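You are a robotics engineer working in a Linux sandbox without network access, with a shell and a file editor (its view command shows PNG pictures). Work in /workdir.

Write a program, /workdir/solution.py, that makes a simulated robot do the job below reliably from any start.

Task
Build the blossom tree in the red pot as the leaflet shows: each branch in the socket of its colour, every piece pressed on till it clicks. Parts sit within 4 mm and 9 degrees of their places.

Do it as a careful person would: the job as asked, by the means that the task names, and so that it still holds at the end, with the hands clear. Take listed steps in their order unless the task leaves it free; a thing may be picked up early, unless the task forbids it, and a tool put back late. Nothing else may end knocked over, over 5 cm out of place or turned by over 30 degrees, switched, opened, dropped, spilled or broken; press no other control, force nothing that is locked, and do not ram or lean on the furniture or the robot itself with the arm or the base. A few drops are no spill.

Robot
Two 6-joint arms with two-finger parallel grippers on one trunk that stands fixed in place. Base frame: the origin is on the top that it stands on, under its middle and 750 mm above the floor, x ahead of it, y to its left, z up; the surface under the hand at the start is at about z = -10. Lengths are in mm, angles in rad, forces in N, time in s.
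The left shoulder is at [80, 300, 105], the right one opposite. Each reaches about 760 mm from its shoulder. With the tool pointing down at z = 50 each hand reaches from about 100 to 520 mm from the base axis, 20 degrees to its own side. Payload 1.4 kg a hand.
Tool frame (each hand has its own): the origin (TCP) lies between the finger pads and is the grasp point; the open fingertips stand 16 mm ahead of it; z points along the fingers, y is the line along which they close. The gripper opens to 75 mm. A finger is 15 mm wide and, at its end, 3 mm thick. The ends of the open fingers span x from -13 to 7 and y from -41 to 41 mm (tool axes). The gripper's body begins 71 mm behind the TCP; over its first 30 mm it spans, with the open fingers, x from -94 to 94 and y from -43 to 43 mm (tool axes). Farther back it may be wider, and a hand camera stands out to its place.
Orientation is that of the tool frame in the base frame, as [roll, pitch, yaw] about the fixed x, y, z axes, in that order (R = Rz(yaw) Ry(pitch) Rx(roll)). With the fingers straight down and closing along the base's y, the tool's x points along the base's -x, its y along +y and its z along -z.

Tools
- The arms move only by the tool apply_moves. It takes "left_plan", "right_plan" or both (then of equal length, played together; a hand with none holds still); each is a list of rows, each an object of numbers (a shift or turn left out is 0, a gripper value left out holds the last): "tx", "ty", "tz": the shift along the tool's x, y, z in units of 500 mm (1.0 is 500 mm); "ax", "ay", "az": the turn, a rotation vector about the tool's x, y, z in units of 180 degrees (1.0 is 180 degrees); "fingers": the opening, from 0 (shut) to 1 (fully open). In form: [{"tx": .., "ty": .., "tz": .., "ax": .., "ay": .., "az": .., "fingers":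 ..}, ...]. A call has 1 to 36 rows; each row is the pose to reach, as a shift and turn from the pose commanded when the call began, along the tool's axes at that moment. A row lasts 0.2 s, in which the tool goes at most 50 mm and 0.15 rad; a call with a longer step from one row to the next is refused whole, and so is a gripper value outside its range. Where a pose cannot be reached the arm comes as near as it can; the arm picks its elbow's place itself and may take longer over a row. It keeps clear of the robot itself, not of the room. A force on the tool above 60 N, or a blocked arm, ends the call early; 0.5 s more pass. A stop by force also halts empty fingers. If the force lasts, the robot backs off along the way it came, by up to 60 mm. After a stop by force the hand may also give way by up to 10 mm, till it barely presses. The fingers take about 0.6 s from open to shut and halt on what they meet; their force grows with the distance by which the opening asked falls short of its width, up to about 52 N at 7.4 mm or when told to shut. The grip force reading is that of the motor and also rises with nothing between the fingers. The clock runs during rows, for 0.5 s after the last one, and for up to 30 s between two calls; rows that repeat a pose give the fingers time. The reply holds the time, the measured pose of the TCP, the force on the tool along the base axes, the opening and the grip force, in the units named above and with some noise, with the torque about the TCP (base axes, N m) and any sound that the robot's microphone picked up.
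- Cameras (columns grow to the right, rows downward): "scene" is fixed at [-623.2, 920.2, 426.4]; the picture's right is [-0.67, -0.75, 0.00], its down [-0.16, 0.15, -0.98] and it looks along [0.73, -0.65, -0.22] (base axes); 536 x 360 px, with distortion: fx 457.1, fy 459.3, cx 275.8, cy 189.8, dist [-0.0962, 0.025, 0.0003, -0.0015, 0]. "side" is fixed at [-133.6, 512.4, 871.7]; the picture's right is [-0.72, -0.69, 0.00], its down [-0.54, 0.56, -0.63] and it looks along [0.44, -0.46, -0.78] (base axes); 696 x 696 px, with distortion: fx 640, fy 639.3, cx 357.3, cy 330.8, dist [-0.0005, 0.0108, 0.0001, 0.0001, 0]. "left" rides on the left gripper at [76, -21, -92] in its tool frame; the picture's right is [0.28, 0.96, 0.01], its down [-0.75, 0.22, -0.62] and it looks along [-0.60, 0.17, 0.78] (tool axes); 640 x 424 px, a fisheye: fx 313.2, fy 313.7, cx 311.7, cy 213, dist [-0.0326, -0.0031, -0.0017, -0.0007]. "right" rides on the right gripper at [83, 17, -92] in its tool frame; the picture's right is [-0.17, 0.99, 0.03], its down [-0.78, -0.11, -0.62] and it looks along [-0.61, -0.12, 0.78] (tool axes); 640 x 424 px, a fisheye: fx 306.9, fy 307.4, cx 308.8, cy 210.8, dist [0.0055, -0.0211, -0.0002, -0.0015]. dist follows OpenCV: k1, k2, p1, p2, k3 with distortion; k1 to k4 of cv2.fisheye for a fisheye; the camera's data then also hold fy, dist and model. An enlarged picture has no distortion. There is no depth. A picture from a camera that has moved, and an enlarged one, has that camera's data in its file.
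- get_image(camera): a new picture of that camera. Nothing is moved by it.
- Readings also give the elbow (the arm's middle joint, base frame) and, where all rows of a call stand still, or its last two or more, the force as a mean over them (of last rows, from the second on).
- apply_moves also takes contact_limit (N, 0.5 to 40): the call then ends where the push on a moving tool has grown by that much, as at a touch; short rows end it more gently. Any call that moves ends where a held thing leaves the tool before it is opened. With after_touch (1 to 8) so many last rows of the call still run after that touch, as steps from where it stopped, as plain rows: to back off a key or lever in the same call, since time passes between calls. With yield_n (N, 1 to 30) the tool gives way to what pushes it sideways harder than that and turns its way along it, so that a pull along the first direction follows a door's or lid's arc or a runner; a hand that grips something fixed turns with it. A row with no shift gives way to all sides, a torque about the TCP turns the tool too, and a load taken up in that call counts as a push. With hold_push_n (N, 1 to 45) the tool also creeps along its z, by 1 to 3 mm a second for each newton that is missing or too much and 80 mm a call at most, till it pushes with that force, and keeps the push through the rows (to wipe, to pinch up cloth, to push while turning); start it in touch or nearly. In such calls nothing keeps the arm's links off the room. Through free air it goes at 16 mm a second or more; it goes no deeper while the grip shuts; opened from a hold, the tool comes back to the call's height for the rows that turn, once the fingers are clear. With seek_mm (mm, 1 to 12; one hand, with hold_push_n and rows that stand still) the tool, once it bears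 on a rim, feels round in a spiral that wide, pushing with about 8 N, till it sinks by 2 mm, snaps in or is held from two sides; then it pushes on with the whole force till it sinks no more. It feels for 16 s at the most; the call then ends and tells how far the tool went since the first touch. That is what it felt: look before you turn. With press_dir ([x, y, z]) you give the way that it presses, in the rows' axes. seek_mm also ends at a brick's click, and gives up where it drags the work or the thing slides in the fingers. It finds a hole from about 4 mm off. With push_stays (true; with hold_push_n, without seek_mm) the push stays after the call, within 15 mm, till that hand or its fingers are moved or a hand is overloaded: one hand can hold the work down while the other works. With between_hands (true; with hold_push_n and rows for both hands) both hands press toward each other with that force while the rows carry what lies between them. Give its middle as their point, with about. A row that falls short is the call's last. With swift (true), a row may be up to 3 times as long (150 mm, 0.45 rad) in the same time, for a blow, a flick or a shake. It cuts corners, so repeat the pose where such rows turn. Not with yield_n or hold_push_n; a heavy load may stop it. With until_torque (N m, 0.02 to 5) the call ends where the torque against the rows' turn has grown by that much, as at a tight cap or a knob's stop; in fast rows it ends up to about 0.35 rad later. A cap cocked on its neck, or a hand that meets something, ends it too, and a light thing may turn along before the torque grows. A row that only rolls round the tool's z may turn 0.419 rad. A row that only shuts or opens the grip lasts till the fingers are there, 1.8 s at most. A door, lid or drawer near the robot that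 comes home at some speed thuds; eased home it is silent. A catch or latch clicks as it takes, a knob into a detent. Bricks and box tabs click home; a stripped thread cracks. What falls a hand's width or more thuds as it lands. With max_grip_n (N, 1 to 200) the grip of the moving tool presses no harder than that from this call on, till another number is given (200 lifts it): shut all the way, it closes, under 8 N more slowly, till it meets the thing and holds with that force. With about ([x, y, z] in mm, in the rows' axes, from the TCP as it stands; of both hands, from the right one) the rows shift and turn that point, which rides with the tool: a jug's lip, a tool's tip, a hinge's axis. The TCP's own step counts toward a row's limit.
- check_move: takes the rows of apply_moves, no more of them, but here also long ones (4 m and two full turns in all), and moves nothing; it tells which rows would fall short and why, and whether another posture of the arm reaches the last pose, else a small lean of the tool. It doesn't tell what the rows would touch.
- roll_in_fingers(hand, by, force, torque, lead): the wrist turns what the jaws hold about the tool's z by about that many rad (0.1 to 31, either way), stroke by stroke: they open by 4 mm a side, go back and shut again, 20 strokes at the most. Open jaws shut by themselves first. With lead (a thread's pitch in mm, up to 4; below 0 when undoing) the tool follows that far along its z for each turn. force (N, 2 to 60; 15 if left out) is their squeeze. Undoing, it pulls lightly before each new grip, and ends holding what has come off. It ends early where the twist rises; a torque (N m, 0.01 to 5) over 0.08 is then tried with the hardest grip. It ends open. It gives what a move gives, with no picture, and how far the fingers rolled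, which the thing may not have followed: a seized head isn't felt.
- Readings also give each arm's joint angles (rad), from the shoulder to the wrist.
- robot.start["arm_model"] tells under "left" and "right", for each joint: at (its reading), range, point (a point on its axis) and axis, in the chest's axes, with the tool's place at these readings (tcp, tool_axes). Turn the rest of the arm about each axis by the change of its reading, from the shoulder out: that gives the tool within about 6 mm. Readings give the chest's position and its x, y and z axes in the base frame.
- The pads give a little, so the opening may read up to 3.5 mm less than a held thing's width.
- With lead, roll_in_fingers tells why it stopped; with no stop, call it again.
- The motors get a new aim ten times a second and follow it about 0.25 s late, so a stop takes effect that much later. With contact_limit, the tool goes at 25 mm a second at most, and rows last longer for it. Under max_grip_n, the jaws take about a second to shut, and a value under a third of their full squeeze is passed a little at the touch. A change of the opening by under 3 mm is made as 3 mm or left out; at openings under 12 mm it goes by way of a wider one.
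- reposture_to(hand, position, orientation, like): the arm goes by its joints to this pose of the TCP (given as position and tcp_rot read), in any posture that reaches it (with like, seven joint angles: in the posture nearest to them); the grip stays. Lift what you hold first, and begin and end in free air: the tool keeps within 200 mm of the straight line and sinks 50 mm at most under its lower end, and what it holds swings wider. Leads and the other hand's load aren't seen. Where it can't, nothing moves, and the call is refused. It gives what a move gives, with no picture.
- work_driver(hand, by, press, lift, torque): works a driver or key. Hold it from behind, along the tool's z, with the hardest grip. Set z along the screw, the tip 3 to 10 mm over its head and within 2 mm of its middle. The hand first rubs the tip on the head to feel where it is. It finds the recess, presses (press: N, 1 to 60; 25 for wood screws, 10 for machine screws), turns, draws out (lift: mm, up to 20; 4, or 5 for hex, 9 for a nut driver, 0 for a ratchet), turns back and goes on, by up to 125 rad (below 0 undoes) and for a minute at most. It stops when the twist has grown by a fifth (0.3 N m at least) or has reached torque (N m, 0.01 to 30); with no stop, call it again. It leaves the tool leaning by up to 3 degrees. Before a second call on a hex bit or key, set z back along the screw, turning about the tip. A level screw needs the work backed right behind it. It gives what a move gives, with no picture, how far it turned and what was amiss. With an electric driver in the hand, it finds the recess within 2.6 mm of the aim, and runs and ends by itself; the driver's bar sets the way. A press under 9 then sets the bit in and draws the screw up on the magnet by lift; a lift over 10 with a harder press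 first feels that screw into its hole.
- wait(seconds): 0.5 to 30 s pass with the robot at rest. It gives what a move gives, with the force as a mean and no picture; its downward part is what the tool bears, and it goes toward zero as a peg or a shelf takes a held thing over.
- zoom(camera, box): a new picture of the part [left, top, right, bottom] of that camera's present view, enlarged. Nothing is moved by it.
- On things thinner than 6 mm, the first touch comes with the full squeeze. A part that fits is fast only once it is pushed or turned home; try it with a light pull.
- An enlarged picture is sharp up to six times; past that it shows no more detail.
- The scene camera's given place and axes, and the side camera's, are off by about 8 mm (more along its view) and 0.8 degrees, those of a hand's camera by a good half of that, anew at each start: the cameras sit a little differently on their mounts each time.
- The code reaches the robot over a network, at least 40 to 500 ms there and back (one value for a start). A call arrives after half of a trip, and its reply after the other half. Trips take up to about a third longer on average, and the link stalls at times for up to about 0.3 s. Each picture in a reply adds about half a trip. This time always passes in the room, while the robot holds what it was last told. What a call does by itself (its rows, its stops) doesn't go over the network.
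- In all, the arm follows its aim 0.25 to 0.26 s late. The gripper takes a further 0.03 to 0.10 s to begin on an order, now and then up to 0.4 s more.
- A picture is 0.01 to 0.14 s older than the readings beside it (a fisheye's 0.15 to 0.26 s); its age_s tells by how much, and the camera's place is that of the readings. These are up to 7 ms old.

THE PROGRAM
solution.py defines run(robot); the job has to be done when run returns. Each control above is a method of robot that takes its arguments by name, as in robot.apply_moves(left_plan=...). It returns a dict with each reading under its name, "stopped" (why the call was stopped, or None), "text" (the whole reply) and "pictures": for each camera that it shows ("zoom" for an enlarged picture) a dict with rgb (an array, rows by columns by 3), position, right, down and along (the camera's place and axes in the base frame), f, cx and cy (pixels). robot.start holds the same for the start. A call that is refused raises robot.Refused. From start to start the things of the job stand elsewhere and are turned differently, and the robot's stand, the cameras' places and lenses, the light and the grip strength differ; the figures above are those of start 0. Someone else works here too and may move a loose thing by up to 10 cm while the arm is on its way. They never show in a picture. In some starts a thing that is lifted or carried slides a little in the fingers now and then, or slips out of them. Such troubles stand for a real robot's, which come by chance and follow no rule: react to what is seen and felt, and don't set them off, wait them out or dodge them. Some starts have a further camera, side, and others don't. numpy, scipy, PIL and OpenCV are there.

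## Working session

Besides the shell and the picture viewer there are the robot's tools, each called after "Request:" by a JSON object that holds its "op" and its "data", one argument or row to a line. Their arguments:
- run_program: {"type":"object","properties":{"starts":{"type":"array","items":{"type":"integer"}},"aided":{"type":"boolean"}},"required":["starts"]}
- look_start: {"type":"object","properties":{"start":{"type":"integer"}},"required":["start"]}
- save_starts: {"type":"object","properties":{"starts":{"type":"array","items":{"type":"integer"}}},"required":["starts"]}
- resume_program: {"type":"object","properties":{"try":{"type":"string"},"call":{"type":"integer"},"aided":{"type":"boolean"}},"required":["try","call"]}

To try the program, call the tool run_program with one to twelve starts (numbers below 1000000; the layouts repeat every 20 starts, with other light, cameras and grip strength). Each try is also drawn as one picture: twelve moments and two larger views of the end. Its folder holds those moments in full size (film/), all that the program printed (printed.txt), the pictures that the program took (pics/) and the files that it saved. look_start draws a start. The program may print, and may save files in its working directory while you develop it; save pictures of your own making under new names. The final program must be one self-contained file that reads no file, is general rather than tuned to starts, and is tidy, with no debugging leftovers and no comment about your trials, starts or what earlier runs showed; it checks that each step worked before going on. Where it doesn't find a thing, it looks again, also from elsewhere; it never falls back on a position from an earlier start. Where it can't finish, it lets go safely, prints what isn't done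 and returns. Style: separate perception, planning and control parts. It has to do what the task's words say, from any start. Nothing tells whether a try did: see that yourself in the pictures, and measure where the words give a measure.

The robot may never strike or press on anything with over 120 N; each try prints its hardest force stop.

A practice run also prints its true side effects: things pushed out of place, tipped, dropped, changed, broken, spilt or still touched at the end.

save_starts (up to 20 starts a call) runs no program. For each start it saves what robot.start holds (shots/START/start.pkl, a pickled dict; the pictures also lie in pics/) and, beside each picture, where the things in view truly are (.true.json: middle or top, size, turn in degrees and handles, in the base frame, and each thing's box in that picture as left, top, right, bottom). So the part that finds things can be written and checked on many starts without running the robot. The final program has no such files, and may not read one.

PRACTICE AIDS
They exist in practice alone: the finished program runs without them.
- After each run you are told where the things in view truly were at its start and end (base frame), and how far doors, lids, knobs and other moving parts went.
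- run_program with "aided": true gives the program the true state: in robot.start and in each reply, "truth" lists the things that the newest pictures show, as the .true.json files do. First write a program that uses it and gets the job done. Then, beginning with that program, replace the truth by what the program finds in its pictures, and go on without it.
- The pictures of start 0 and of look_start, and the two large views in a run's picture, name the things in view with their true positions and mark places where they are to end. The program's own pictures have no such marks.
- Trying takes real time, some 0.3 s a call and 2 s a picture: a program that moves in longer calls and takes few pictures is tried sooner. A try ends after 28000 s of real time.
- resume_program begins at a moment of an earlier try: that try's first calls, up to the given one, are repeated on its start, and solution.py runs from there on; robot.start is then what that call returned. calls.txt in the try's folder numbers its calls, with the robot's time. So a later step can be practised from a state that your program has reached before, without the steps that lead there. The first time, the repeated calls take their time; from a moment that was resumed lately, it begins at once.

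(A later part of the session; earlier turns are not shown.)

```bash
cd /workdir/src; cat 40_planning.py 50_control.py
```

```text
# ======================================================================================
# Planning: free space, paths, viewpoints and grasps
# ======================================================================================

FAR = 40.0  # clearances beyond this are not told apart
AMPLE = 7.5  # a clearance that is as good as any for close work
JOINT_MARGIN = 0.05
CLUTTER = 14.0  # how high over the table all but fingers and parts keep, for the flowers' board


def moved_balls(frames, balls):
    centres = carry(frames, balls[:, :3])
    return np.concatenate([centres, np.broadcast_to(balls[:, 3:], centres.shape[:-1] + (1,))], -1)


def ball_gaps(balls, others):
    return (cdist(balls[:, :3], others[:, :3]) - others[:, 3]).min(1) - balls[:, 3]


def arm_balls(arm, joints, hand):
    """The balls of each link and of the hand, in one posture or in each of many."""
    frames = [arm.base @ frame for frame in links(np.nan_to_num(joints))]
    frames[5] = frames[5] @ TOOL_AT_ZERO
    return [moved_balls(frame, balls) for frame, balls in zip(frames, LINK_BALLS + [hand])]


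def arms_apart(arm, postures, other, aim):
    """Whether each posture of an arm leaves room for an aim of the other, as the robot demands."""
    hand = hand_balls(arm.opening, arm.mount[:3, 3])
    own, others = (np.concatenate(arm_balls(*pair, hand[hand[:, 3] > 10])[2:], -2)
                   for pair in ((arm, postures), (other, aim)))
    return np.array([ball_gaps(balls, others).min() > 32 for balls in own], bool)


class Space:
    """What one arm, with what it holds, has to keep clear of at this moment.

    A wary space counts gaps the less, the farther from the fingertips they are, as a grip that is
    slightly askew shifts those parts the most.
    """

    def __init__(self, belief, arm, opening=None, ignore=(), wary=False):
        self.arm, self.table, self.boxes, self.clumps = arm, belief.table, list(belief.fixtures), []
        self.hand = hand_balls(arm.opening if opening is None else opening, arm.mount[:3, 3])
        for thing in belief.things:
            if thing in ignore:
                continue
            balls, frame = belief.scale * thing.shape.balls, thing.pose()
            self.boxes += [(frame @ pose(at=belief.scale * middle[:3, 3]), belief.scale * half)
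                           for middle, half in thing.shape.boxes]
            if thing.holder is arm:
                self.hand = np.vstack([self.hand, moved_balls(thing.local, balls)])
            elif len(balls):
                self.clumps.append(moved_balls(frame, balls))
        self.opaque, self.wary = list(self.clumps), wary
        for other in belief.arms:
            if other is not arm and other not in ignore:
                body = arm_balls(other, other.joints(), hand_balls(other.opening, other.mount[:3, 3]))
                self.opaque += body
                self.clumps += [balls + [0, 0, 0, 20] for balls in body]
        middles = [clump[:, :3].mean(0) for clump in self.clumps]
        self.bounds = [(m, (norm(c[:, :3] - m, axis=1) + c[:, 3]).max())
                       for m, c in zip(middles, self.clumps)]

    def gaps(self, balls):
        """The clearance of each ball."""
        centres, radii = balls[:, :3], balls[:, 3]
        gaps = np.minimum(centres[:, 2] - self.table - radii - CLUTTER * (radii > 10), FAR)
        for middle, half in self.boxes:
            beyond = abs(carry(inverse(middle), centres)) - half
            gaps = np.minimum(gaps, norm(np.maximum(beyond, 0), axis=1) - radii)
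        for clump, (middle, radius) in zip(self.clumps, self.bounds):
            near = cdist(centres, [middle])[:, 0] - radii - radius < gaps
            if near.any():
                gaps[near] = np.minimum(gaps[near], ball_gaps(balls[near], clump))
        return gaps

    def leeway(self, joints):
        """How far each posture keeps the arm from itself; negative too near a joint's limit."""
        foot, upper, *_, hand = arm_balls(self.arm, joints, self.hand)
        own = [ball_gaps(b, h).min() - 8 for h, b in zip(hand, np.concatenate([foot, upper], 1))]
        return np.where(self.arm.room(joints) > JOINT_MARGIN / 2,
                        np.minimum(own, unfolded(joints - self.arm.offset)), -FAR)

    def gap(self, joints):
        """The least gap between the arm and its surroundings in each posture."""
        moving = np.concatenate(arm_balls(self.arm, joints, self.hand)[1:], 1)
        gaps = self.gaps(moving.reshape(-1, 4)).reshape(moving.shape[:2])
        if self.wary:
            gaps[:, -len(self.hand):] /= np.maximum(1, norm(self.hand[:, :3], axis=1) / 45)
        return gaps.min(1)

    def clearance(self, joints):
        joints = np.atleast_2d(joints)
        return np.where(self.leeway(joints) > 0, self.gap(joints), -FAR)

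    def in_sight(self, eye, target, spare):
        """Whether nothing stands between an eye and the surroundings of a target."""
        near = target + spare * unit(eye - target)
        ray = ball_row([*near, 4], [*eye, 1], 30)
        return all(ball_gaps(ray, clump).min() > 0 for clump in self.opaque)


def plan_path(space, start, goal, gap, rng, rounds):
    """Joint postures from start to goal that keep a gap, or as much of it as the ends allow."""
    arm, ends = space.arm, np.array([start, goal])
    end_gaps = space.gap(ends) - 0.7
    if space.clearance(goal)[0] < -3:
        return None

    def free_part(a, b):
        way = np.linspace(a, b, int(norm(b - a) / 0.02) + 2)
        for begin in range(0, len(way), 16):
            part = way[begin:begin + 16]
            away = cdist(part, ends)
            need = np.minimum(gap, (end_gaps + 2.5 * gap * away).min(1))
            blocked = (space.gap(part) < need) | ((space.leeway(part) < 0) & (away[:, 0] > 0.15))
            if blocked.any():
                return way[max(0, begin + blocked.argmax() - 3)], False
        return b, True

    def grow(tree, towards):
        branch = min(tree, key=lambda path: norm(path[-1] - towards))
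        reached, whole = free_part(branch[-1], towards)
        tree.append(branch + [reached])
        return whole

    trees, joined = ([[start]], [[goal]]), False
    if free_part(start, goal)[1]:
        return [start, goal]
    for tree, above in zip(trees, arm.joints_for(raised(arm.base @ tool_pose(ends), 2 * gap))):
        if arm.room(above) > 0:
            grow(tree, above)
    for attempt in range(rounds):
        one, other = trees[attempt % 2], trees[1 - attempt % 2]
        joined = grow(other, one[-1][-1])
        if joined:
            break
        sampled = start + rng.uniform(-0.1, 1.1) * (goal - start) + rng.normal(0, 0.25, 6)
        grow(other, sampled - rng.uniform(0, 0.5) * np.array([0, 0.5, 1, 0, 0, 0]))
    if not joined:
        return None
    rest, path = trees[0][-1][1:] + trees[1][-1][::-1], [start]
    while rest:
        skip = next((i for i in range(len(rest) - 1, 0, -1) if free_part(path[-1], rest[i])[1]), 0)
        path, rest = path + [rest[skip]], rest[skip + 1:]
    return path


def viewpoints(space, target, distance, gap, rng, cost=None, spare=25.0, aside=0.3, count=6000):
    """Postures from which the arm's camera sees a target past its fingers, the best first.

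    cost(joints, directions) rates postures; by default the nearest one is the best.
    """
    arm = space.arm
    outward = target - arm.base[:3, 3]
    turns = tool_turn(np.arctan2(outward[1], outward[0]) + rng.uniform(-1.9, 1.9, count),
                      rng.uniform(-0.3, 1.0, count), rng.normal(0, 0.25, count))
    rays = unit(rng.uniform([-aside, -0.42, 1], [aside, -0.2, 1], (count, 3)))
    in_tool = carry(arm.mount, rays * rng.uniform(*distance, (count, 1)))
    tools = pose(turns, target - (turns @ in_tool[..., None])[..., 0])
    joints = arm.joints_for(tools)
    usable = (arm.room(joints) > 2 * JOINT_MARGIN) & (abs(joints[:, 4]) < 1.1)
    joints, eyes = joints[usable], (tools[usable] @ arm.mount)[:, :3, 3]
    costs = cost(joints, unit(target - eyes)) if cost else norm(joints - arm.joints(), axis=1)
    for i in np.argsort(costs):
        if space.clearance(joints[i])[0] >= gap and space.in_sight(eyes[i], target, spare):
            yield joints[i]


def fingertips_at(point, headings, tilts, rolls=(0,)):
    """Tool poses with the fingers' ends at a point, for all combinations of angles in degrees."""
    angles = np.meshgrid(headings, tilts, rolls, indexing="ij")
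    return pose(tool_turn(*(a.ravel() * DEG for a in angles)), point) @ pose(at=-FINGERTIP)


def fingertips_on(point):
    """Tool poses in which the lowest corner of the shut fingers rests on a point."""
    tools = fingertips_at((0, 0, 0), range(0, 360, 10), range(-25, 41, 5), range(-24, 25, 6))
    corners = carry(tools, FINGERTIP + block([(3.8, 0.9, -1.8)]))
    lowest = corners[np.arange(len(tools)), corners[..., 2].argmin(1)]
    return pose(at=point - lowest + 1.8 * Z) @ tools


def way_out(space, tool, enough=AMPLE):
    """The straight way back from a tool pose that keeps most clear: its clearance and the way."""
    back, best = -tool[:3, 2], (-np.inf, None)
    for way in 40 * unit(np.array([Z + back, Z, back, back + tool[:3, 0]])):
        along = space.clearance(space.arm.joints_for(pose(at=np.outer([0.25, 0.5, 1], way)) @ tool))
        best = max(best, (min(along.min(), 0.7 * along[-1]), way), key=first)
        if best[0] >= enough and along[-1] > 11:
            break
    return best


def strain(arm, joints, point, force):
    """How far past the joints their aims have to lie for a force at a point."""
    frames, torques = [arm.base @ frame for frame in links(joints)], []
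    for frame, axis, pivot in zip(frames, JOINT_AXES, JOINT_POINTS):
        lever = point - frame[..., :3, :3] @ pivot - frame[..., :3, 3]
        torques.append((np.cross(lever, force) * (frame[..., :3, :3] @ axis)).sum(-1))
    return np.stack(torques, -1) / JOINT_STIFFNESS


def rate_pressing(space, tools, point, force):
    """Rates from 0 to 1 how well the arm can press down on a point from each of some tool poses."""
    joints = space.arm.joints_for(tools)
    past = strain(space.arm, joints, point, -force * Z)
    possible = space.arm.room(joints + past) > 0.002 * force
    possible[possible] = space.leeway((joints + past)[possible]) > 0
    return np.where(possible, np.exp(-(norm(past, axis=1) / 0.55) ** 2), 0)


def rate_tools(space, tools, rise, weights=1.0):
    """Rates tool poses to work at, from 0 (unusable) to their weights."""
    arm = space.arm
    joints = arm.joints_for(tools)
    room = np.minimum(arm.room(joints), arm.room(arm.joints_for(raised(tools, rise))))
    bent = np.clip((joints[:, 2] - JOINT_LOW[2] - 0.3) / 0.3, 0, 1)
    usable = (room > JOINT_MARGIN) & (abs(joints[:, 4]) < 1.1)
    ratings = np.where(usable, weights * np.tanh(room / 0.17) * bent, 0)
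    ratings[ratings > 0] *= np.clip(space.leeway(joints[ratings > 0]) / 6, 0, 1)
    chosen = np.flatnonzero(ratings)
    for i, gap in zip(chosen, np.minimum(space.gap(joints[chosen]), AMPLE)):
        if gap > 1:
            gap = min(gap, way_out(space, tools[i], gap)[0])
        ratings[i] *= max(gap - 1, 0) / (AMPLE - 1)
    return ratings


def novelty(tools, tried):
    """Rates from 0 to 1 how unlike some poses are to those that were tried in vain."""
    return np.prod([np.tanh(0.1 + norm(turn_vector(inverse(bad) @ tools), axis=1) / 0.4)
                    for bad in tried], 0)


def rate_presses(space, point, force):
    """Tool poses for pressing on a point with the shut fingers, and their ratings.

    A pose that allows only a part of the force is rated low.
    """
    tools = fingertips_on(point)
    weights = [share**4 * rate_pressing(space, tools, point, share * force)
               for share in (1, 0.8, 0.65, 0.5)]
    return tools, rate_tools(space, raised(tools, 8), 10, np.max(weights, 0))
# ======================================================================================
# Control: moving the soft arms, gripping, pressing and taking pictures
# ======================================================================================


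class Trouble(Exception):
    """A step did not work out; it may be tried again."""


class BadGrip(Trouble):
    """A thing has to be gripped anew."""


def frame_of(axes, at):
    return pose(Rotation.from_matrix(np.array(axes, float).T).as_matrix(), at)


def camera_frame(data):
    return frame_of([data["right"], data["down"], data["along"]], data["position"])


def rows_needed(start, end):
    step = inverse(start) @ end
    return max(norm(step[:3, 3]) / 40, norm(turn_vector(step)) / 0.13)


class Hand:
    """Drives one arm by joint aims, which it sends as tool poses."""

    def __init__(self, robot, belief, side):
        self.robot, self.side, self.reply = robot, side, robot.start
        self.heard, self.emptied = "", False
        self.from_base = pose(at=-SHOULDERS[side])
        self.lens = robot.get_image(camera=side)["pictures"][side]
        self.mount = inverse(self.measured()) @ self.from_base @ camera_frame(self.lens)
        self.aim = joints_for(self.measured())
        self.arm = Arm(belief, side, self.mount, self.aim)
        belief.arms.append(self.arm)
        self.swing = self.aim[0]  # of the first link, beyond the backlash
        self.drag, self.bias = np.zeros((2, 6))  # the way that friction acts; the rest of the lag
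        self.friction = JOINT_FRICTION

    def value(self, name):
        return np.array(self.reply[f"{self.side}_{name}"], float)

    def measured(self):
        rotation = Rotation.from_euler("xyz", self.value("tcp_rot")).as_matrix()
        return self.from_base @ pose(rotation, self.value("position"))

    def reading_of(self, tool):
        joints = joints_for(tool)
        self.swing = np.clip(self.swing, joints[0] - SWING_BACKLASH, joints[0] + SWING_BACKLASH)
        return np.r_[self.swing, joints[1:]]

    def sync(self):
        self.arm.read(self.reading_of(self.measured()), float(self.value("opening")))

    def play(self, aims, opening=None, **options):
        """Runs through joint aims, one for each row."""
        steps = [self.aim]
        for aim in aims:
            if not np.isfinite(aim).all():
                raise Trouble("a pose is out of reach")
            count = int(rows_needed(tool_pose(steps[-1]), tool_pose(aim)) / 1.1) + 1
            steps += list(np.linspace(steps[-1], aim, count + 1)[1:])
        for begin in range(1, len(steps), 36):
            self.send(np.array(steps[begin:begin + 36]), opening, options)

    def rows(self, aims):
        steps = inverse(tool_pose(self.aim)) @ tool_pose(aims)
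        return [dict(zip(("tx", "ty", "tz", "ax", "ay", "az"), map(float, row)))
                for row in np.c_[steps[:, :3, 3] / 500, turn_vector(steps) / np.pi]]

    def can_aim_at(self, joints):
        rows = self.rows(np.linspace(self.aim, self.arm.reading_for(joints), 4)[1:])
        return "row 3" not in self.robot.check_move(**{f"{self.side}_plan": rows})["text"]

    def send(self, aims, opening, options):
        rows = self.rows(aims)
        if opening is not None:
            rows[0]["fingers"] = float(np.clip(opening / FULL_OPENING, 0, 1))
        try:
            self.reply = self.robot.apply_moves(**{f"{self.side}_plan": rows}, **options)
        except self.robot.Refused as refusal:
            raise Trouble(f"a move was refused: {refusal}") from None
        self.sync()
        self.heard += str(self.reply.get("heard") or "")
        self.aim, stopped = aims[-1], self.reply["stopped"]
        self.emptied |= "left the tool" in str(stopped)
        if stopped or any("out of reach" in key for key in self.reply):
            self.take_aim_anew()
            if stopped or rows_needed(self.measured(), tool_pose(aims[-1])) > 0.6:
                raise Trouble(stopped or "the arm fell short")

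    def take_aim_anew(self):
        """Makes the commanded pose a known one again, after a move that did not run as told."""
        self.aim = joints_for(self.measured())
        try:
            self.reply = self.robot.reposture_to(hand=self.side,
                                                 position=self.value("position").tolist(),
                                                 orientation=self.value("tcp_rot").tolist())
        except self.robot.Refused:
            return
        self.sync()

    def follow(self, path, opening=None, pace=1.0):
        """Goes along true joint postures and slows down at each of them."""
        corners, aims = [self.aim] + [self.arm.reading_for(joints) for joints in path[1:]], []
        for start, end in zip(corners, corners[1:]):
            tools = tool_pose(np.linspace(start, end, 9))
            length = sum(rows_needed(a, b) for a, b in zip(tools, tools[1:])) / pace
            count = np.arange(int(1.1 * length) + 3)
            speeds = np.minimum(np.minimum(count, count[::-1]) + 1, 3)
            aims += list(start + np.outer(np.cumsum(speeds) / speeds.sum(), end - start))
        self.play(aims + 2 * aims[-1:], opening)
        self.drag = np.clip(self.drag + (corners[-1] - corners[-2]) / JOINT_FRICTION, -1, 1)
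        self.bias = 0.4 * self.bias + 0.6 * (self.aim - self.arm.reading - self.drag * self.friction)

    def creep(self, tools, opening=None, free=True):
        """Goes through true tool poses, aiming past each by the lag that friction causes.

        It stops short of the joints' limits.  A move that ends in free air also teaches the lag.
        """
        arm, aims, last = self.arm, [], self.arm.reading
        for joints in arm.joints_for(tools):
            if arm.room(joints) < min(0.02, arm.room(arm.joints())):
                break
            wanted = arm.reading_for(joints)
            self.drag = np.clip(self.drag + np.nan_to_num(wanted - last) / (0.12 * DEG), -1, 1)
            aims.append(wanted + self.bias + self.drag * self.friction)
            last = wanted
        self.play(aims + aims[-1:], opening)
        if free:
            lag = last - arm.reading
            lag /= max(1, norm(lag) / (0.7 * DEG))
            self.bias, self.friction = self.bias + 0.3 * lag, self.friction + 0.04 * lag * self.drag

    def line(self, goal, step=6.0, **options):
        """Goes straight to a true tool pose, by a step for each row and slower at the end."""
        start = self.arm.pose()
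        count = int(40 * rows_needed(start, goal) / step + 0.5) + 1
        self.creep(between(start, goal, 1 - np.linspace(1, 0, count + 1)[1:] ** 1.5), **options)

    def feel_down(self, start, goal, radius, pivot, wobble=0.0):
        """Sinks from one tool pose to another in a widening spiral, wobbling about a point."""
        shares = np.linspace(0, 1, 28)
        spiral = (0.2 + 0.8 * shares[:, None]) * np.tile(ring(7), (4, 1))
        stirs = pose(turn(wobble * spiral), pivot + radius * spiral) @ pose(at=-pivot)
        self.creep(np.array([*(stirs @ between(start, goal, shares)), goal]), free=False)

    def settle(self, goal, point, within=0.8):
        """Homes in on a true tool pose, till a point of the tool is right above or below its place."""
        for _ in range(4):
            miss = carry(goal, point) - carry(self.arm.pose(), point)
            if norm(miss[:2]) < within and abs(miss[2]) < 2:
                break
            self.line(goal)

    def grip(self, opening, force=200):
        self.emptied = False
        self.play([self.aim], opening, max_grip_n=force)

    def holds(self):
        return self.arm.opening > 3 and not self.emptied

    def press(self, point, forces, give, stir):
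        """Pushes down at a point, harder and harder till there is a click.

        The push leans round in a narrow cone, which frees a peg that jams in its socket.  It ends
        early where the work yields by more than a given way under one of the forces.
        """
        arm, rest, last = self.arm, self.aim, 0.0
        per_newton = np.array([strain(arm, arm.joints(), point, axis) for axis in (X, Y, Z)])
        cone = stir * np.sin(np.linspace(0, np.pi, 12))[:, None] * np.tile(ring(6), (2, 1)) - Z
        for force in () if self.clicked() else forces:
            pushes = np.vstack([np.outer(np.linspace(last, force, 4)[1:], -Z), force * cone])
            before, allowed, last = arm.pose(), give if last else 8.0, force
            self.play(rest + pushes @ per_newton)
            if self.clicked() or norm((arm.pose() - before)[:3, 3]) > allowed:
                break
        if last:
            self.play(rest + np.outer(np.linspace(last, 0, 7)[1:], -Z) @ per_newton)

    @contextmanager
    def bearing_on(self, point, force):
        """Keeps a steady push down at a point meanwhile."""
        past = strain(self.arm, self.arm.joints(), point, -force * Z)
        ramp = self.aim + np.outer(np.linspace(0, 1, 9), past)
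        self.play(ramp[1:])
        try:
            yield
        finally:
            self.play(ramp[-2::-1])

    def clicked(self):
        return "snap" in self.heard or "click" in self.heard

    def picture(self, target, size):
        """An enlarged picture of a ball around a target."""
        height, width = np.shape(self.lens["rgb"])[:2]
        seen = carry(inverse(self.arm.camera()), target)
        angle = np.arctan2(norm(seen[:2]), seen[2])
        middle = [self.lens["cx"], self.lens["cy"]] + self.lens["f"] * angle * unit(seen[:2])
        half = np.full(2, np.clip(self.lens["f"] * size / 2 / norm(seen), 50, 0.45 * height))
        middle = np.clip(middle, half, [width, height] - half)
        corners = [float(v) for v in np.r_[middle - half, middle + half]]
        data = self.robot.zoom(camera=self.side, box=corners)["pictures"]["zoom"]
        reading = self.reading_of(self.from_base @ camera_frame(data) @ inverse(self.mount))
        return Picture(data, self.arm, reading, self.arm.opening)

    def wide_picture(self):
        return self.picture(carry(self.arm.pose(), 200 * Z), 1000.0)
```

```bash
cd /workdir/src; cat 60_job.py 80_run.py
```

```text
# ======================================================================================
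# The job
# ======================================================================================

ROBOT_FIXTURES = [box((-200, -65, -50), (65, 65, 700)), box((15, -410, -50), (105, 410, 25))]
UNSEEN_GROUND = [box((130, -700, -50), (700, 900, 75)), box((310, -30, 0), (700, 270, 160)),
                 box((420, -400, 0), (800, 900, 270))]
# Where a hand goes to overlook the table: its bearing from the shoulder and its heading, degrees.
LOOKOUTS = {"left": ((-45, -45), (-15, -15), (25, 25), (5, 105)),
            "right": ((55, 55), (25, 25), (-10, -10), (-40, 65), (50, -55))}
PARKED = {"left": (25, 25), "right": (-10, -10)}
KIT_AREA = (110, 500), (-120, 620)
FLOWER_AREAS = {"left": ((80, 540), (-100, 560)), "right": ((80, 540), (-540, 120))}
POT_YAWS = np.arange(-60, 61, 6) * DEG


def furniture(trunk, branches):
    """Boxes around the stand, the racks, the leaflet, the wall and the neighbouring work place."""
    leaning = pose(about(Y, 14 * DEG), (62, 0, -TRUNK_IN_STAND))
    leaflet = box((0, -580, -40), (300, 120, 300))
    around_stand = [box((-27, -38, -40), (27, 38, 0)), (leaning @ leaflet[0], leaflet[1]),
                    box((260, -900, -40), (600, 1200, 900)), box((-300, 375, -40), (300, 1200, 25)),
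                    box((100, 430, -40), (300, 1200, 270))]
    parts = [(trunk, part) for part in around_stand]
    parts += [(branch, box((-19, -50, -40), (28, 50, 5))) for branch in branches]
    return [(upright(thing.pose()[:3, 3], yaw_of(thing.pose())) @ middle, half)
            for thing, (middle, half) in parts]


class Crew:
    """Both hands with what they know: moves that avoid the room, and looking at things."""

    def __init__(self, robot):
        self.belief, self.rng = Belief(), np.random.default_rng(0)
        self.belief.fixtures = ROBOT_FIXTURES + UNSEEN_GROUND
        self.hands = [Hand(robot, self.belief, side) for side in SHOULDERS]
        self.left, self.right = self.hands

    def space(self, hand, **options):
        return Space(self.belief, hand.arm, **options)

    def go(self, hand, goals, gap=14.0, opening=None, tries=3):
        """Moves to the first of some postures that a free path leads to.

        The fingers take a new opening on the way, or at the end if they start close to something.
        """
        space, start = self.space(hand, opening=opening), hand.arm.joints()
        if opening is not None and space.clearance(start)[0] < abs(opening - hand.arm.opening) / 3:
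            arrived = self.go(hand, goals, gap, None, tries)
            if arrived:
                hand.grip(opening)
            return arrived
        for goal, _ in zip(goals, range(tries)):
            for wanted, rounds in ((max(gap, 30), 40), (max(gap, 20), 60), (gap, 250)):
                path = plan_path(space, start, goal, wanted, self.rng, rounds)
                if path:
                    hand.follow(path, opening)
                    return True
        return False

    def face(self, hand, target, distance, gap=14.0, opening=None, **options):
        """Brings a hand's camera to where it sees a target."""
        space = self.space(hand, opening=opening)
        return self.go(hand, viewpoints(space, target, distance, gap, self.rng, **options), gap,
                       opening)

    def lookout(self, hand, bearing, heading):
        """A high posture near the shoulder from which a hand overlooks the table."""
        tool = pose(tool_turn(0, 0.16) @ about(Z, (bearing - heading) * DEG), (235, 0, 80))
        return hand.arm.offset + joints_for(upright((0, 0, 0), bearing * DEG) @ tool)

    def other(self, hand):
        return self.left if hand is self.right else self.right

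    def park(self, hand):
        """Takes a hand out of the other one's way; that one may have to make room first."""
        for mover in (hand, self.other(hand), hand):
            goal = self.lookout(mover, *PARKED[mover.side])
            if (norm(goal - mover.arm.joints()) < 0.1 or self.go(mover, [goal])) and mover is hand:
                return
        raise Trouble(f"the {hand.side} hand has no free way back")

    def reach(self, hand, tool, gap=12.0, opening=None):
        if not self.go(hand, [hand.arm.joints_for(tool)], gap, opening):
            raise Trouble(f"the {hand.side} hand has no free way")

    def let_go(self, hand):
        """Lowers what a hand holds till it all but touches something, and opens the fingers."""
        for thing in [thing for thing in self.belief.things if thing.holder is hand.arm]:
            tools = raised(hand.arm.pose(), -np.arange(0, 400, 2))
            hand.line(tools[np.argmax(self.space(hand).clearance(hand.arm.joints_for(tools)) < 1)])
            hand.grip(hand.arm.opening + 15)
            thing.hand_to(None)

    def back_off(self, hand):
        """Draws a hand straight back if it is close to something."""
        space, tool = self.space(hand), hand.arm.pose()
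        if space.clearance(hand.arm.joints())[0] < 12:
            hand.line(pose(at=way_out(space, tool)[1]) @ tool, 8.0)


class Survey:
    """Finds the parts and calibrates the arms on them."""

    def __init__(self, crew):
        self.crew, self.belief, self.seen_from = crew, crew.belief, {}
        self.board, self.strays = [], []  # where flowers stood at first; where others were spotted

    def learn_camera(self, hand):
        """Draws the hand back, then finds the camera's colour cast and its place on the hand."""
        arm = hand.arm
        for lookout in ((0, 0),) + LOOKOUTS[hand.side]:
            hand.follow([arm.joints(), self.crew.lookout(hand, *lookout)], opening=30)
            arm.gains = np.ones(3)
            arm.gains = grey_gains(hand.wide_picture().rgb)
            pictures = []
            for opening in (30, FULL_OPENING):
                hand.play([hand.aim], opening)
                pictures.append(hand.picture(carry(arm.pose(), 5 * Z), opening + 45))
            if fit_mount(self.belief, pictures):
                return
        raise Trouble(f"the {hand.side} camera does not show the fingers")

    def overlook(self, hand, lookouts):
        pictures = []
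        for bearing, heading in lookouts:
            self.crew.go(hand, [self.crew.lookout(hand, bearing, heading)])
            pictures.append(hand.wide_picture())
        return pictures

    def fresh_view(self, hand, target, size, distance, gap, stride=1.0):
        """A picture of a target from a posture unlike those that the hand has looked from."""
        earlier = self.seen_from.setdefault(hand.side, [hand.arm.joints()])
        self.crew.face(hand, target, distance, gap, spare=0.75 * distance[0],
                       cost=lambda joints, _: (abs(cdist(joints, earlier).min(1) - stride)
                                               + 0.2 * norm(joints - earlier[-1], axis=1)))
        earlier.append(hand.arm.joints())
        return hand.picture(target, size)

    def find(self, hand, thing, colour, height, yaws, pictures, doubt=3.0, **search):
        """Finds a thing that stands upright; looks again from other places till it is found."""
        belief = self.belief
        for aside in (0, -15, 15, -30):
            if aside:
                pictures = self.overlook(hand, np.add(LOOKOUTS[hand.side], aside))
            before, results = belief.snapshot(), []
            for _, frame in sweep(belief, pictures, thing.shape, height, KIT_AREA, yaws, **search):
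                for picture in pictures:
                    thing.stand(frame, height, doubt)
                    share = observe(belief, picture, [thing]).get(thing, 0)
                    if share and colour_share(belief, picture, thing, colour) > 0.5:
                        results.append((share * picture.share_shown(thing), belief.snapshot()))
                    belief.restore(before)
            share, state = max(results, key=first, default=(0, None))
            if share > 0.55:
                belief.restore(state)
                hand.sync()
                return thing
        raise Trouble(f"the {thing.name} was not found")

    def find_racked(self, thing, pictures=None):
        """Finds the trunk in its stand or a branch in its rack."""
        left, colour = self.crew.left, thing.name.split()[0]
        if not pictures:
            self.crew.park(self.crew.right)
        look = (colour, BRANCH_IN_RACK) if colour in SOCKETS else ("bark", TRUNK_IN_STAND)
        return self.find(left, thing, *look, np.arange(0, 360, 3) * DEG,
                         pictures or self.overlook(left, LOOKOUTS["left"]))

    def calibrate(self, hand, things, gap):
        """Learns an arm's errors from several views of some things."""
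        belief, pictures = self.belief, []
        unknown = belief.cov.copy()
        for stride in (0.0, 0.5, 0.9, 1.3, 1.3, 1.3):
            target = np.mean([thing.centre() for thing in things], 0)
            pictures.append(self.fresh_view(hand, target, 270, (190, 280), gap, stride))
            observe(belief, pictures[-1], things)
        # The first updates were linearised far from the truth, so the pictures are taken in anew.
        belief.cov = unknown
        for picture in pictures:
            observe(belief, picture, things)
        self.crew.go(hand, [self.crew.lookout(hand, *LOOKOUTS[hand.side][0])], gap)

    def find_wood(self):
        """Finds the pot, the trunk and the branches, and from them the furniture around."""
        crew, belief, left = self.crew, self.belief, self.crew.left
        for hand in crew.hands:
            self.learn_camera(hand)
        pot = self.find(left, belief.add("pot", pot_shape()), "dark", POT_HEIGHT, POT_YAWS,
                        self.overlook(left, LOOKOUTS["left"][:1]), 20.0,
                        sizes=np.linspace(0.85, 1.15, 7), cell=3.0)
        self.calibrate(left, [pot], 30.0)
        pictures = self.overlook(left, LOOKOUTS["left"])
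        trunk = self.find_racked(belief.add("trunk", trunk_shape()), pictures)
        branches = {colour: belief.add(f"{colour} branch", branch_shape(colour)) for colour in SOCKETS}
        for branch in branches.values():
            self.find_racked(branch, pictures).loosen(0, DEG)
        for thing in [*branches.values(), trunk]:
            belief.fixtures = ROBOT_FIXTURES + furniture(trunk, branches.values())
            picture = self.fresh_view(left, thing.centre(), 1.3 * thing.shape.size, (150, 240), 30.0)
            observe(belief, picture, belief.things)
        belief.fixtures = ROBOT_FIXTURES + furniture(trunk, branches.values())
        crew.go(left, [crew.lookout(left, 0, 0)])
        belief.fixtures.append(box((100, -600, -50), (600, 0, 40)))
        self.calibrate(crew.right, [pot, trunk], 35.0)
        belief.fixtures.pop()
        return pot, trunk, branches

    def find_tree(self, pot, hand):
        """Looks whether the pot, with all that is on it, is still in its place; else searches it."""
        belief = self.belief
        tree = [thing for thing in belief.things if thing.root() is pot]
        self.crew.park(self.crew.other(hand))
        pot.loosen([8, 8, 0], [0, 0, 6 * DEG])
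        for stride in (0.0, 0.5):
            picture = self.fresh_view(hand, pot.point(40 * Z), 270, (190, 300), 25.0, stride)
            shares = observe(belief, picture, tree)
            if sum(shares.values()) > 0.55 * len(tree):
                return
        self.find(hand, pot, "bark" if tree[1:] else "dark", POT_HEIGHT, POT_YAWS,
                  self.overlook(hand, LOOKOUTS[hand.side][:2]), cell=3.0)

    def find_flowers(self, flowers):
        """Looks for loose flowers afresh; those that are not found stay out of the belief."""
        belief, crew, missing, sights = self.belief, self.crew, list(flowers), [-500 * X]
        for hand, aside in ((crew.right, 0), (crew.right, 12), (crew.left, -12), (crew.right, -12)):
            crew.park(crew.other(hand))
            pictures = self.overlook(hand, np.add(LOOKOUTS[hand.side], aside))
            belief.things = [thing for thing in belief.things if thing not in missing]
            spots = [(score - 0.12 * sum(norm(stray - sight[0]) < 20 for stray in self.strays), kind, sight)
                     for picture in pictures
                     for score, kind, sight in spot_flowers(belief, picture, FLOWER_AREAS[hand.side])]
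            for score, kind, sight in sorted(spots, key=first, reverse=True):
                flower = next((flower for flower in missing if flower.name == kind), None)
                if (flower and score > 0.34 and cdist(sight, sights).min() > 15
                        and crew.space(hand).gaps(balls_at(sight[:1], 10)) > 0):
                    astray = bool(self.board) and cdist(sight[:1], self.board).min() > 10
                    flower.stand(upright(sight[0]), BOARD_HEIGHT, 11.0 if astray else 4.0)
                    flower.loosen([0, 0, 10 * astray], 0)
                    self.strays += [sight[0]] * int(astray)
                    sights += list(sight if astray else sight[:1])
                    belief.things.append(flower)
                    missing.remove(flower)
            if not missing:
                break
        self.board = self.board or sights[1:]
# The leaflet's order, and what goes on each twig.
BRANCH_ORDER = ("blue", "red", "green", "white")
FLOWER_ORDER = ("red", "blue", "white", "green")
TWIG_FLOWERS = {"right": "sprig", "left": "blossom", "tip": "blossom"}
FLOWER_CORNERS = {"left": SHOULDERS["left"], "right": SHOULDERS["right"] + [70, -70, 0]}
ATTEMPTS = 6


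class Builder:
    """Works through the leaflet, and sorts things out when a step goes wrong."""

    def __init__(self, robot):
        self.crew = Crew(robot)
        self.belief, self.survey, self.chooser = self.crew.belief, Survey(self.crew), Chooser(self.crew)
        self.fitter = Fitter(self.crew, self.chooser)
        self.pot, self.first_yaw, self.flowers, self.todo = None, 0.0, [], []

    def take_stock(self):
        self.pot, trunk, branches = self.survey.find_wood()
        self.first_yaw = yaw_of(self.pot.pose())
        limbs = [BranchPart(colour, branches[colour], trunk) for colour in BRANCH_ORDER]
        pins = [(kind, branches[colour], twig, branch_pin(colour, twig), limbs)
                for colour in FLOWER_ORDER for twig, kind in TWIG_FLOWERS.items()]
        pins += [("blossom", trunk, twig, CROWN_PINS[twig], []) for twig in ("right", "left")]
        self.flowers = [Thing(self.belief, kind, flower_shape(kind)) for kind, *_ in pins]
        self.todo = [TrunkPart("trunk", trunk, self.pot, np.eye(4)), *limbs]
        self.todo += [FlowerPart(flower, self.flowers, *pin[1:])
                      for flower, pin in zip(self.flowers, pins)]
        self.survey.find_flowers(self.flowers)

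    def loose_flowers(self, part=None):
        return [flower for flower in (part.choices if part else self.flowers)
                if flower.holder is None and flower in self.belief.things]

    def holding(self, part):
        return next((hand for hand in self.crew.hands if part.thing.holder is hand.arm), None)

    def turn_tree(self, hand):
        """Turns the pot a little by the trunk, if the work would else be too cramped."""
        pot, options = self.pot, []
        space = self.crew.space(hand, ignore=[pot, *self.belief.arms])
        for angle in np.array([0, -12, -22, 12, 22]) * DEG:
            steps = np.linspace(0, self.first_yaw + angle - yaw_of(pot.pose()), 13)
            spins = pot.pose() @ upright((0, 0, 0), steps) @ inverse(pot.pose())
            if space.clearance(hand.arm.joints_for(spins @ hand.arm.pose())).min() > 3:
                with self.belief.imagining():
                    pot.local = spins[-1] @ pot.local
                    self.todo[0].take_as_seated()
                    options.append((self.chooser.ease(self.todo[1:]) - abs(angle), angle, spins))
                if options[-1][0] + abs(angle) >= 1:
                    break
        _, angle, spins = max(options, key=first, default=(0, 0, None))
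        if angle:
            self.crew.park(self.crew.other(hand))
            pot.hand_to(hand.arm)
            try:
                hand.creep(spins @ hand.arm.pose(), free=False)
                hand.line(hand.arm.pose(), free=False)
            finally:
                pot.stand(upright(pot.pose()[:3, 3], yaw_of(pot.pose())), POT_HEIGHT, 1.5, 2 * DEG)

    def best_flower(self, hand, part):
        """The rating of a hand's grip on a loose flower that suits a part, and that flower.

        The left hand reaches few of them, so the right one begins with those at its own foot.
        """
        trial, best = copy(part), (0.0, None)
        corner = FLOWER_CORNERS[hand.side]
        for trial.thing in sorted(self.loose_flowers(part), key=lambda f: norm(f.centre() - corner)):
            rating = self.chooser.best_grip(hand, trial)[0]
            best = max(best, (rating, trial.thing), key=first)
            if rating > 0.35:
                break
        return best

    def free_place(self, part):
        """A bare place on the table where a flower can be set down and taken again for a part."""
        chooser, hands, carrier, trial = self.chooser, self.crew.hands, self.holding(part), copy(part)

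        def by_tilt(rate, task):
            return np.array([task.best_turn(rate(hand, task)) for hand in hands])

        placing, picking, best = by_tilt(chooser.rate_placing, part) + 1e-3, 1e-3, (0.0, None)
        for trial.thing in self.loose_flowers(part):
            picking = np.maximum(picking, by_tilt(chooser.rate_picking, trial))
        places = np.array([[x, y, self.belief.table] for x in range(120, 460, 40)
                           for y in range(-200, 300, 40)])
        room = np.minimum(chooser.space(hands[0], 0).gaps(balls_at(places + 40 * Z, 0)),
                          cdist(places, self.survey.board + [part.seat()[:3, 3]]).min(1) - 60)
        for place in sorted(places[room > 35], key=lambda place: norm(place - 250 * X)):
            stop = part.elsewhere(upright(place))
            there = by_tilt(chooser.rate_placing, stop)
            arriving, leaving = (np.max(there * need) / np.max(need) for need in (picking, placing))
            rating = min(leaving, chooser.turn_seat(carrier, stop) if carrier else arriving)
            best = max(best, (rating, upright(place)), key=first)
            if rating > 0.45:
                break
        if best[1] is None:
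            raise Trouble(f"there is no place to set the {part.thing.name} down")
        return best[1]

    def move_neighbour(self, part):
        """Takes away the flower that hems in those for a part the most."""
        loose = self.loose_flowers()
        pairs = [(norm(other.centre() - flower.centre()), other) for flower in loose for other in loose
                 if flower in part.choices and other not in part.choices]
        distance, neighbour = min(pairs, key=first, default=(np.inf, None))
        if distance < 60:
            stop = part.elsewhere(self.free_place(part))
            stop.choices = [neighbour]
            self.mount(stop)

    def choose_flower(self, part):
        """Settles which flower a part gets; gives the hand for it.

        A flower that this hand cannot take well is first stood on a free place of the table.
        """
        part.thing = next(flower for flower in part.choices if flower.holder is None)
        hands, enough = self.crew.hands, 0.0
        if part.holder:
            left, right = (self.chooser.rate_placing(hand, part).max() for hand in hands)
            hands, enough = [hands[int(right > min(left, 0.45))]], 0.2 * max(left, right)

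        def best(hands):
            return max(((*self.best_flower(hand, part), hand) for hand in hands), key=first)

        rating, flower, hand = best(hands)
        if rating <= enough and self.loose_flowers(part):
            if part.holder:
                self.mount(part.elsewhere(self.free_place(part)))
            elif len(part.choices) > 1:
                self.move_neighbour(part)
            _, flower, hand = best(self.crew.hands)
        if flower is None:
            part.thing.turn_known = False
            raise Trouble(f"no {part.thing.name} can be gripped")
        part.thing = flower
        return hand

    def fetch(self, part):
        """Gets a part's thing into a hand that can place it."""
        if isinstance(part, FlowerPart):
            hand = self.choose_flower(part)
        else:
            left, right = (self.chooser.best_grip(hand, part)[0] for hand in self.crew.hands)
            hand = self.crew.hands[int(right > 2 * left)]
        self.fitter.pick(hand, part)
        return hand

    def advance(self, part):
        """Does what is left to do for a part."""
        if not part.placed:
            hand = self.holding(part) or self.fetch(part)
            if not part.clicked:
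                self.fitter.bring(hand, part)
                with part.listening(hand):
                    self.fitter.insert(hand, part)
            if part.clicked and part.holder is self.pot:
                self.turn_tree(hand)
            self.fitter.release(hand, part)
        if part.holder and not part.clicked:
            self.fitter.push_home(part)

    def put_back(self, part):
        thing = part.thing
        self.advance(part.elsewhere(self.free_place(part) if thing in self.flowers else thing.taken_from))

    def free_hands(self, part):
        """Gets both hands into free air; gives the one that still holds a part's thing."""
        carrier = self.holding(part)
        if carrier and carrier.holds():
            carrier.line(raised(carrier.arm.pose(), part.depth + 5))
        elif carrier:
            part.thing.put(None, part.thing.taken_from, [3] * 3 + [3 * DEG] * 3)
            part.reshape()
            carrier, part.thing.turn_known = None, False
        for hand in self.crew.hands:
            if hand is not carrier and 3 < hand.arm.opening < part.opening - 3:
                hand.grip(part.opening)
            self.crew.back_off(hand)
        return carrier

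    def recover(self, part, trouble):
        """Finds out afresh how things stand after a step went wrong."""
        if part.clicked and not part.placed:
            return
        crew, thing, carrier = self.crew, part.thing, self.free_hands(part)
        if carrier and (isinstance(trouble, BadGrip) or not self.fitter.see(carrier, part, 2, 5 * DEG)):
            part.bad_grips.append(inverse(thing.local))
            self.put_back(part)
        if part.holder and (carrier or part.placed):
            self.survey.find_tree(self.pot, crew.other(carrier))
        if part.holder and part.placed and not part.clicked and not self.fitter.is_seated(part):
            part.placed = False
            thing.hand_to(None)
        if thing.holder is None and not thing.turn_known:
            if thing in self.flowers:
                self.survey.find_flowers([f for f in self.flowers if not (f.holder or f.turn_known)])
            elif not self.fitter.look_at(part):
                self.survey.find_racked(thing)

    def mount(self, part):
        trouble = None
        for _ in range(ATTEMPTS):
            try:
                if trouble:
                    self.recover(part, trouble)
                return self.advance(part)
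            except Trouble as error:
                print(f"{part.name}: {error}")
                trouble = error
        raise Trouble(f"the {part.name} could not be fitted")

    def build(self):
        while self.todo:
            self.mount(self.todo[0])
            self.todo.pop(0)

    def leave(self):
        """Puts down what is still held and takes both hands clear."""
        for part in self.todo[:1]:
            with suppress(Trouble):
                if self.free_hands(part):
                    self.put_back(part)
        for step in (self.crew.let_go, self.crew.back_off, self.crew.park):
            for hand in self.crew.hands:
                with suppress(Trouble):
                    step(hand)


def run(robot):
    builder = Builder(robot)
    try:
        builder.take_stock()
        builder.build()
    except Trouble as trouble:
        print(f"Stopped: {trouble}.")
        print("Not done:", ", ".join(part.name for part in builder.todo) or "the whole tree")
    builder.leave()
```

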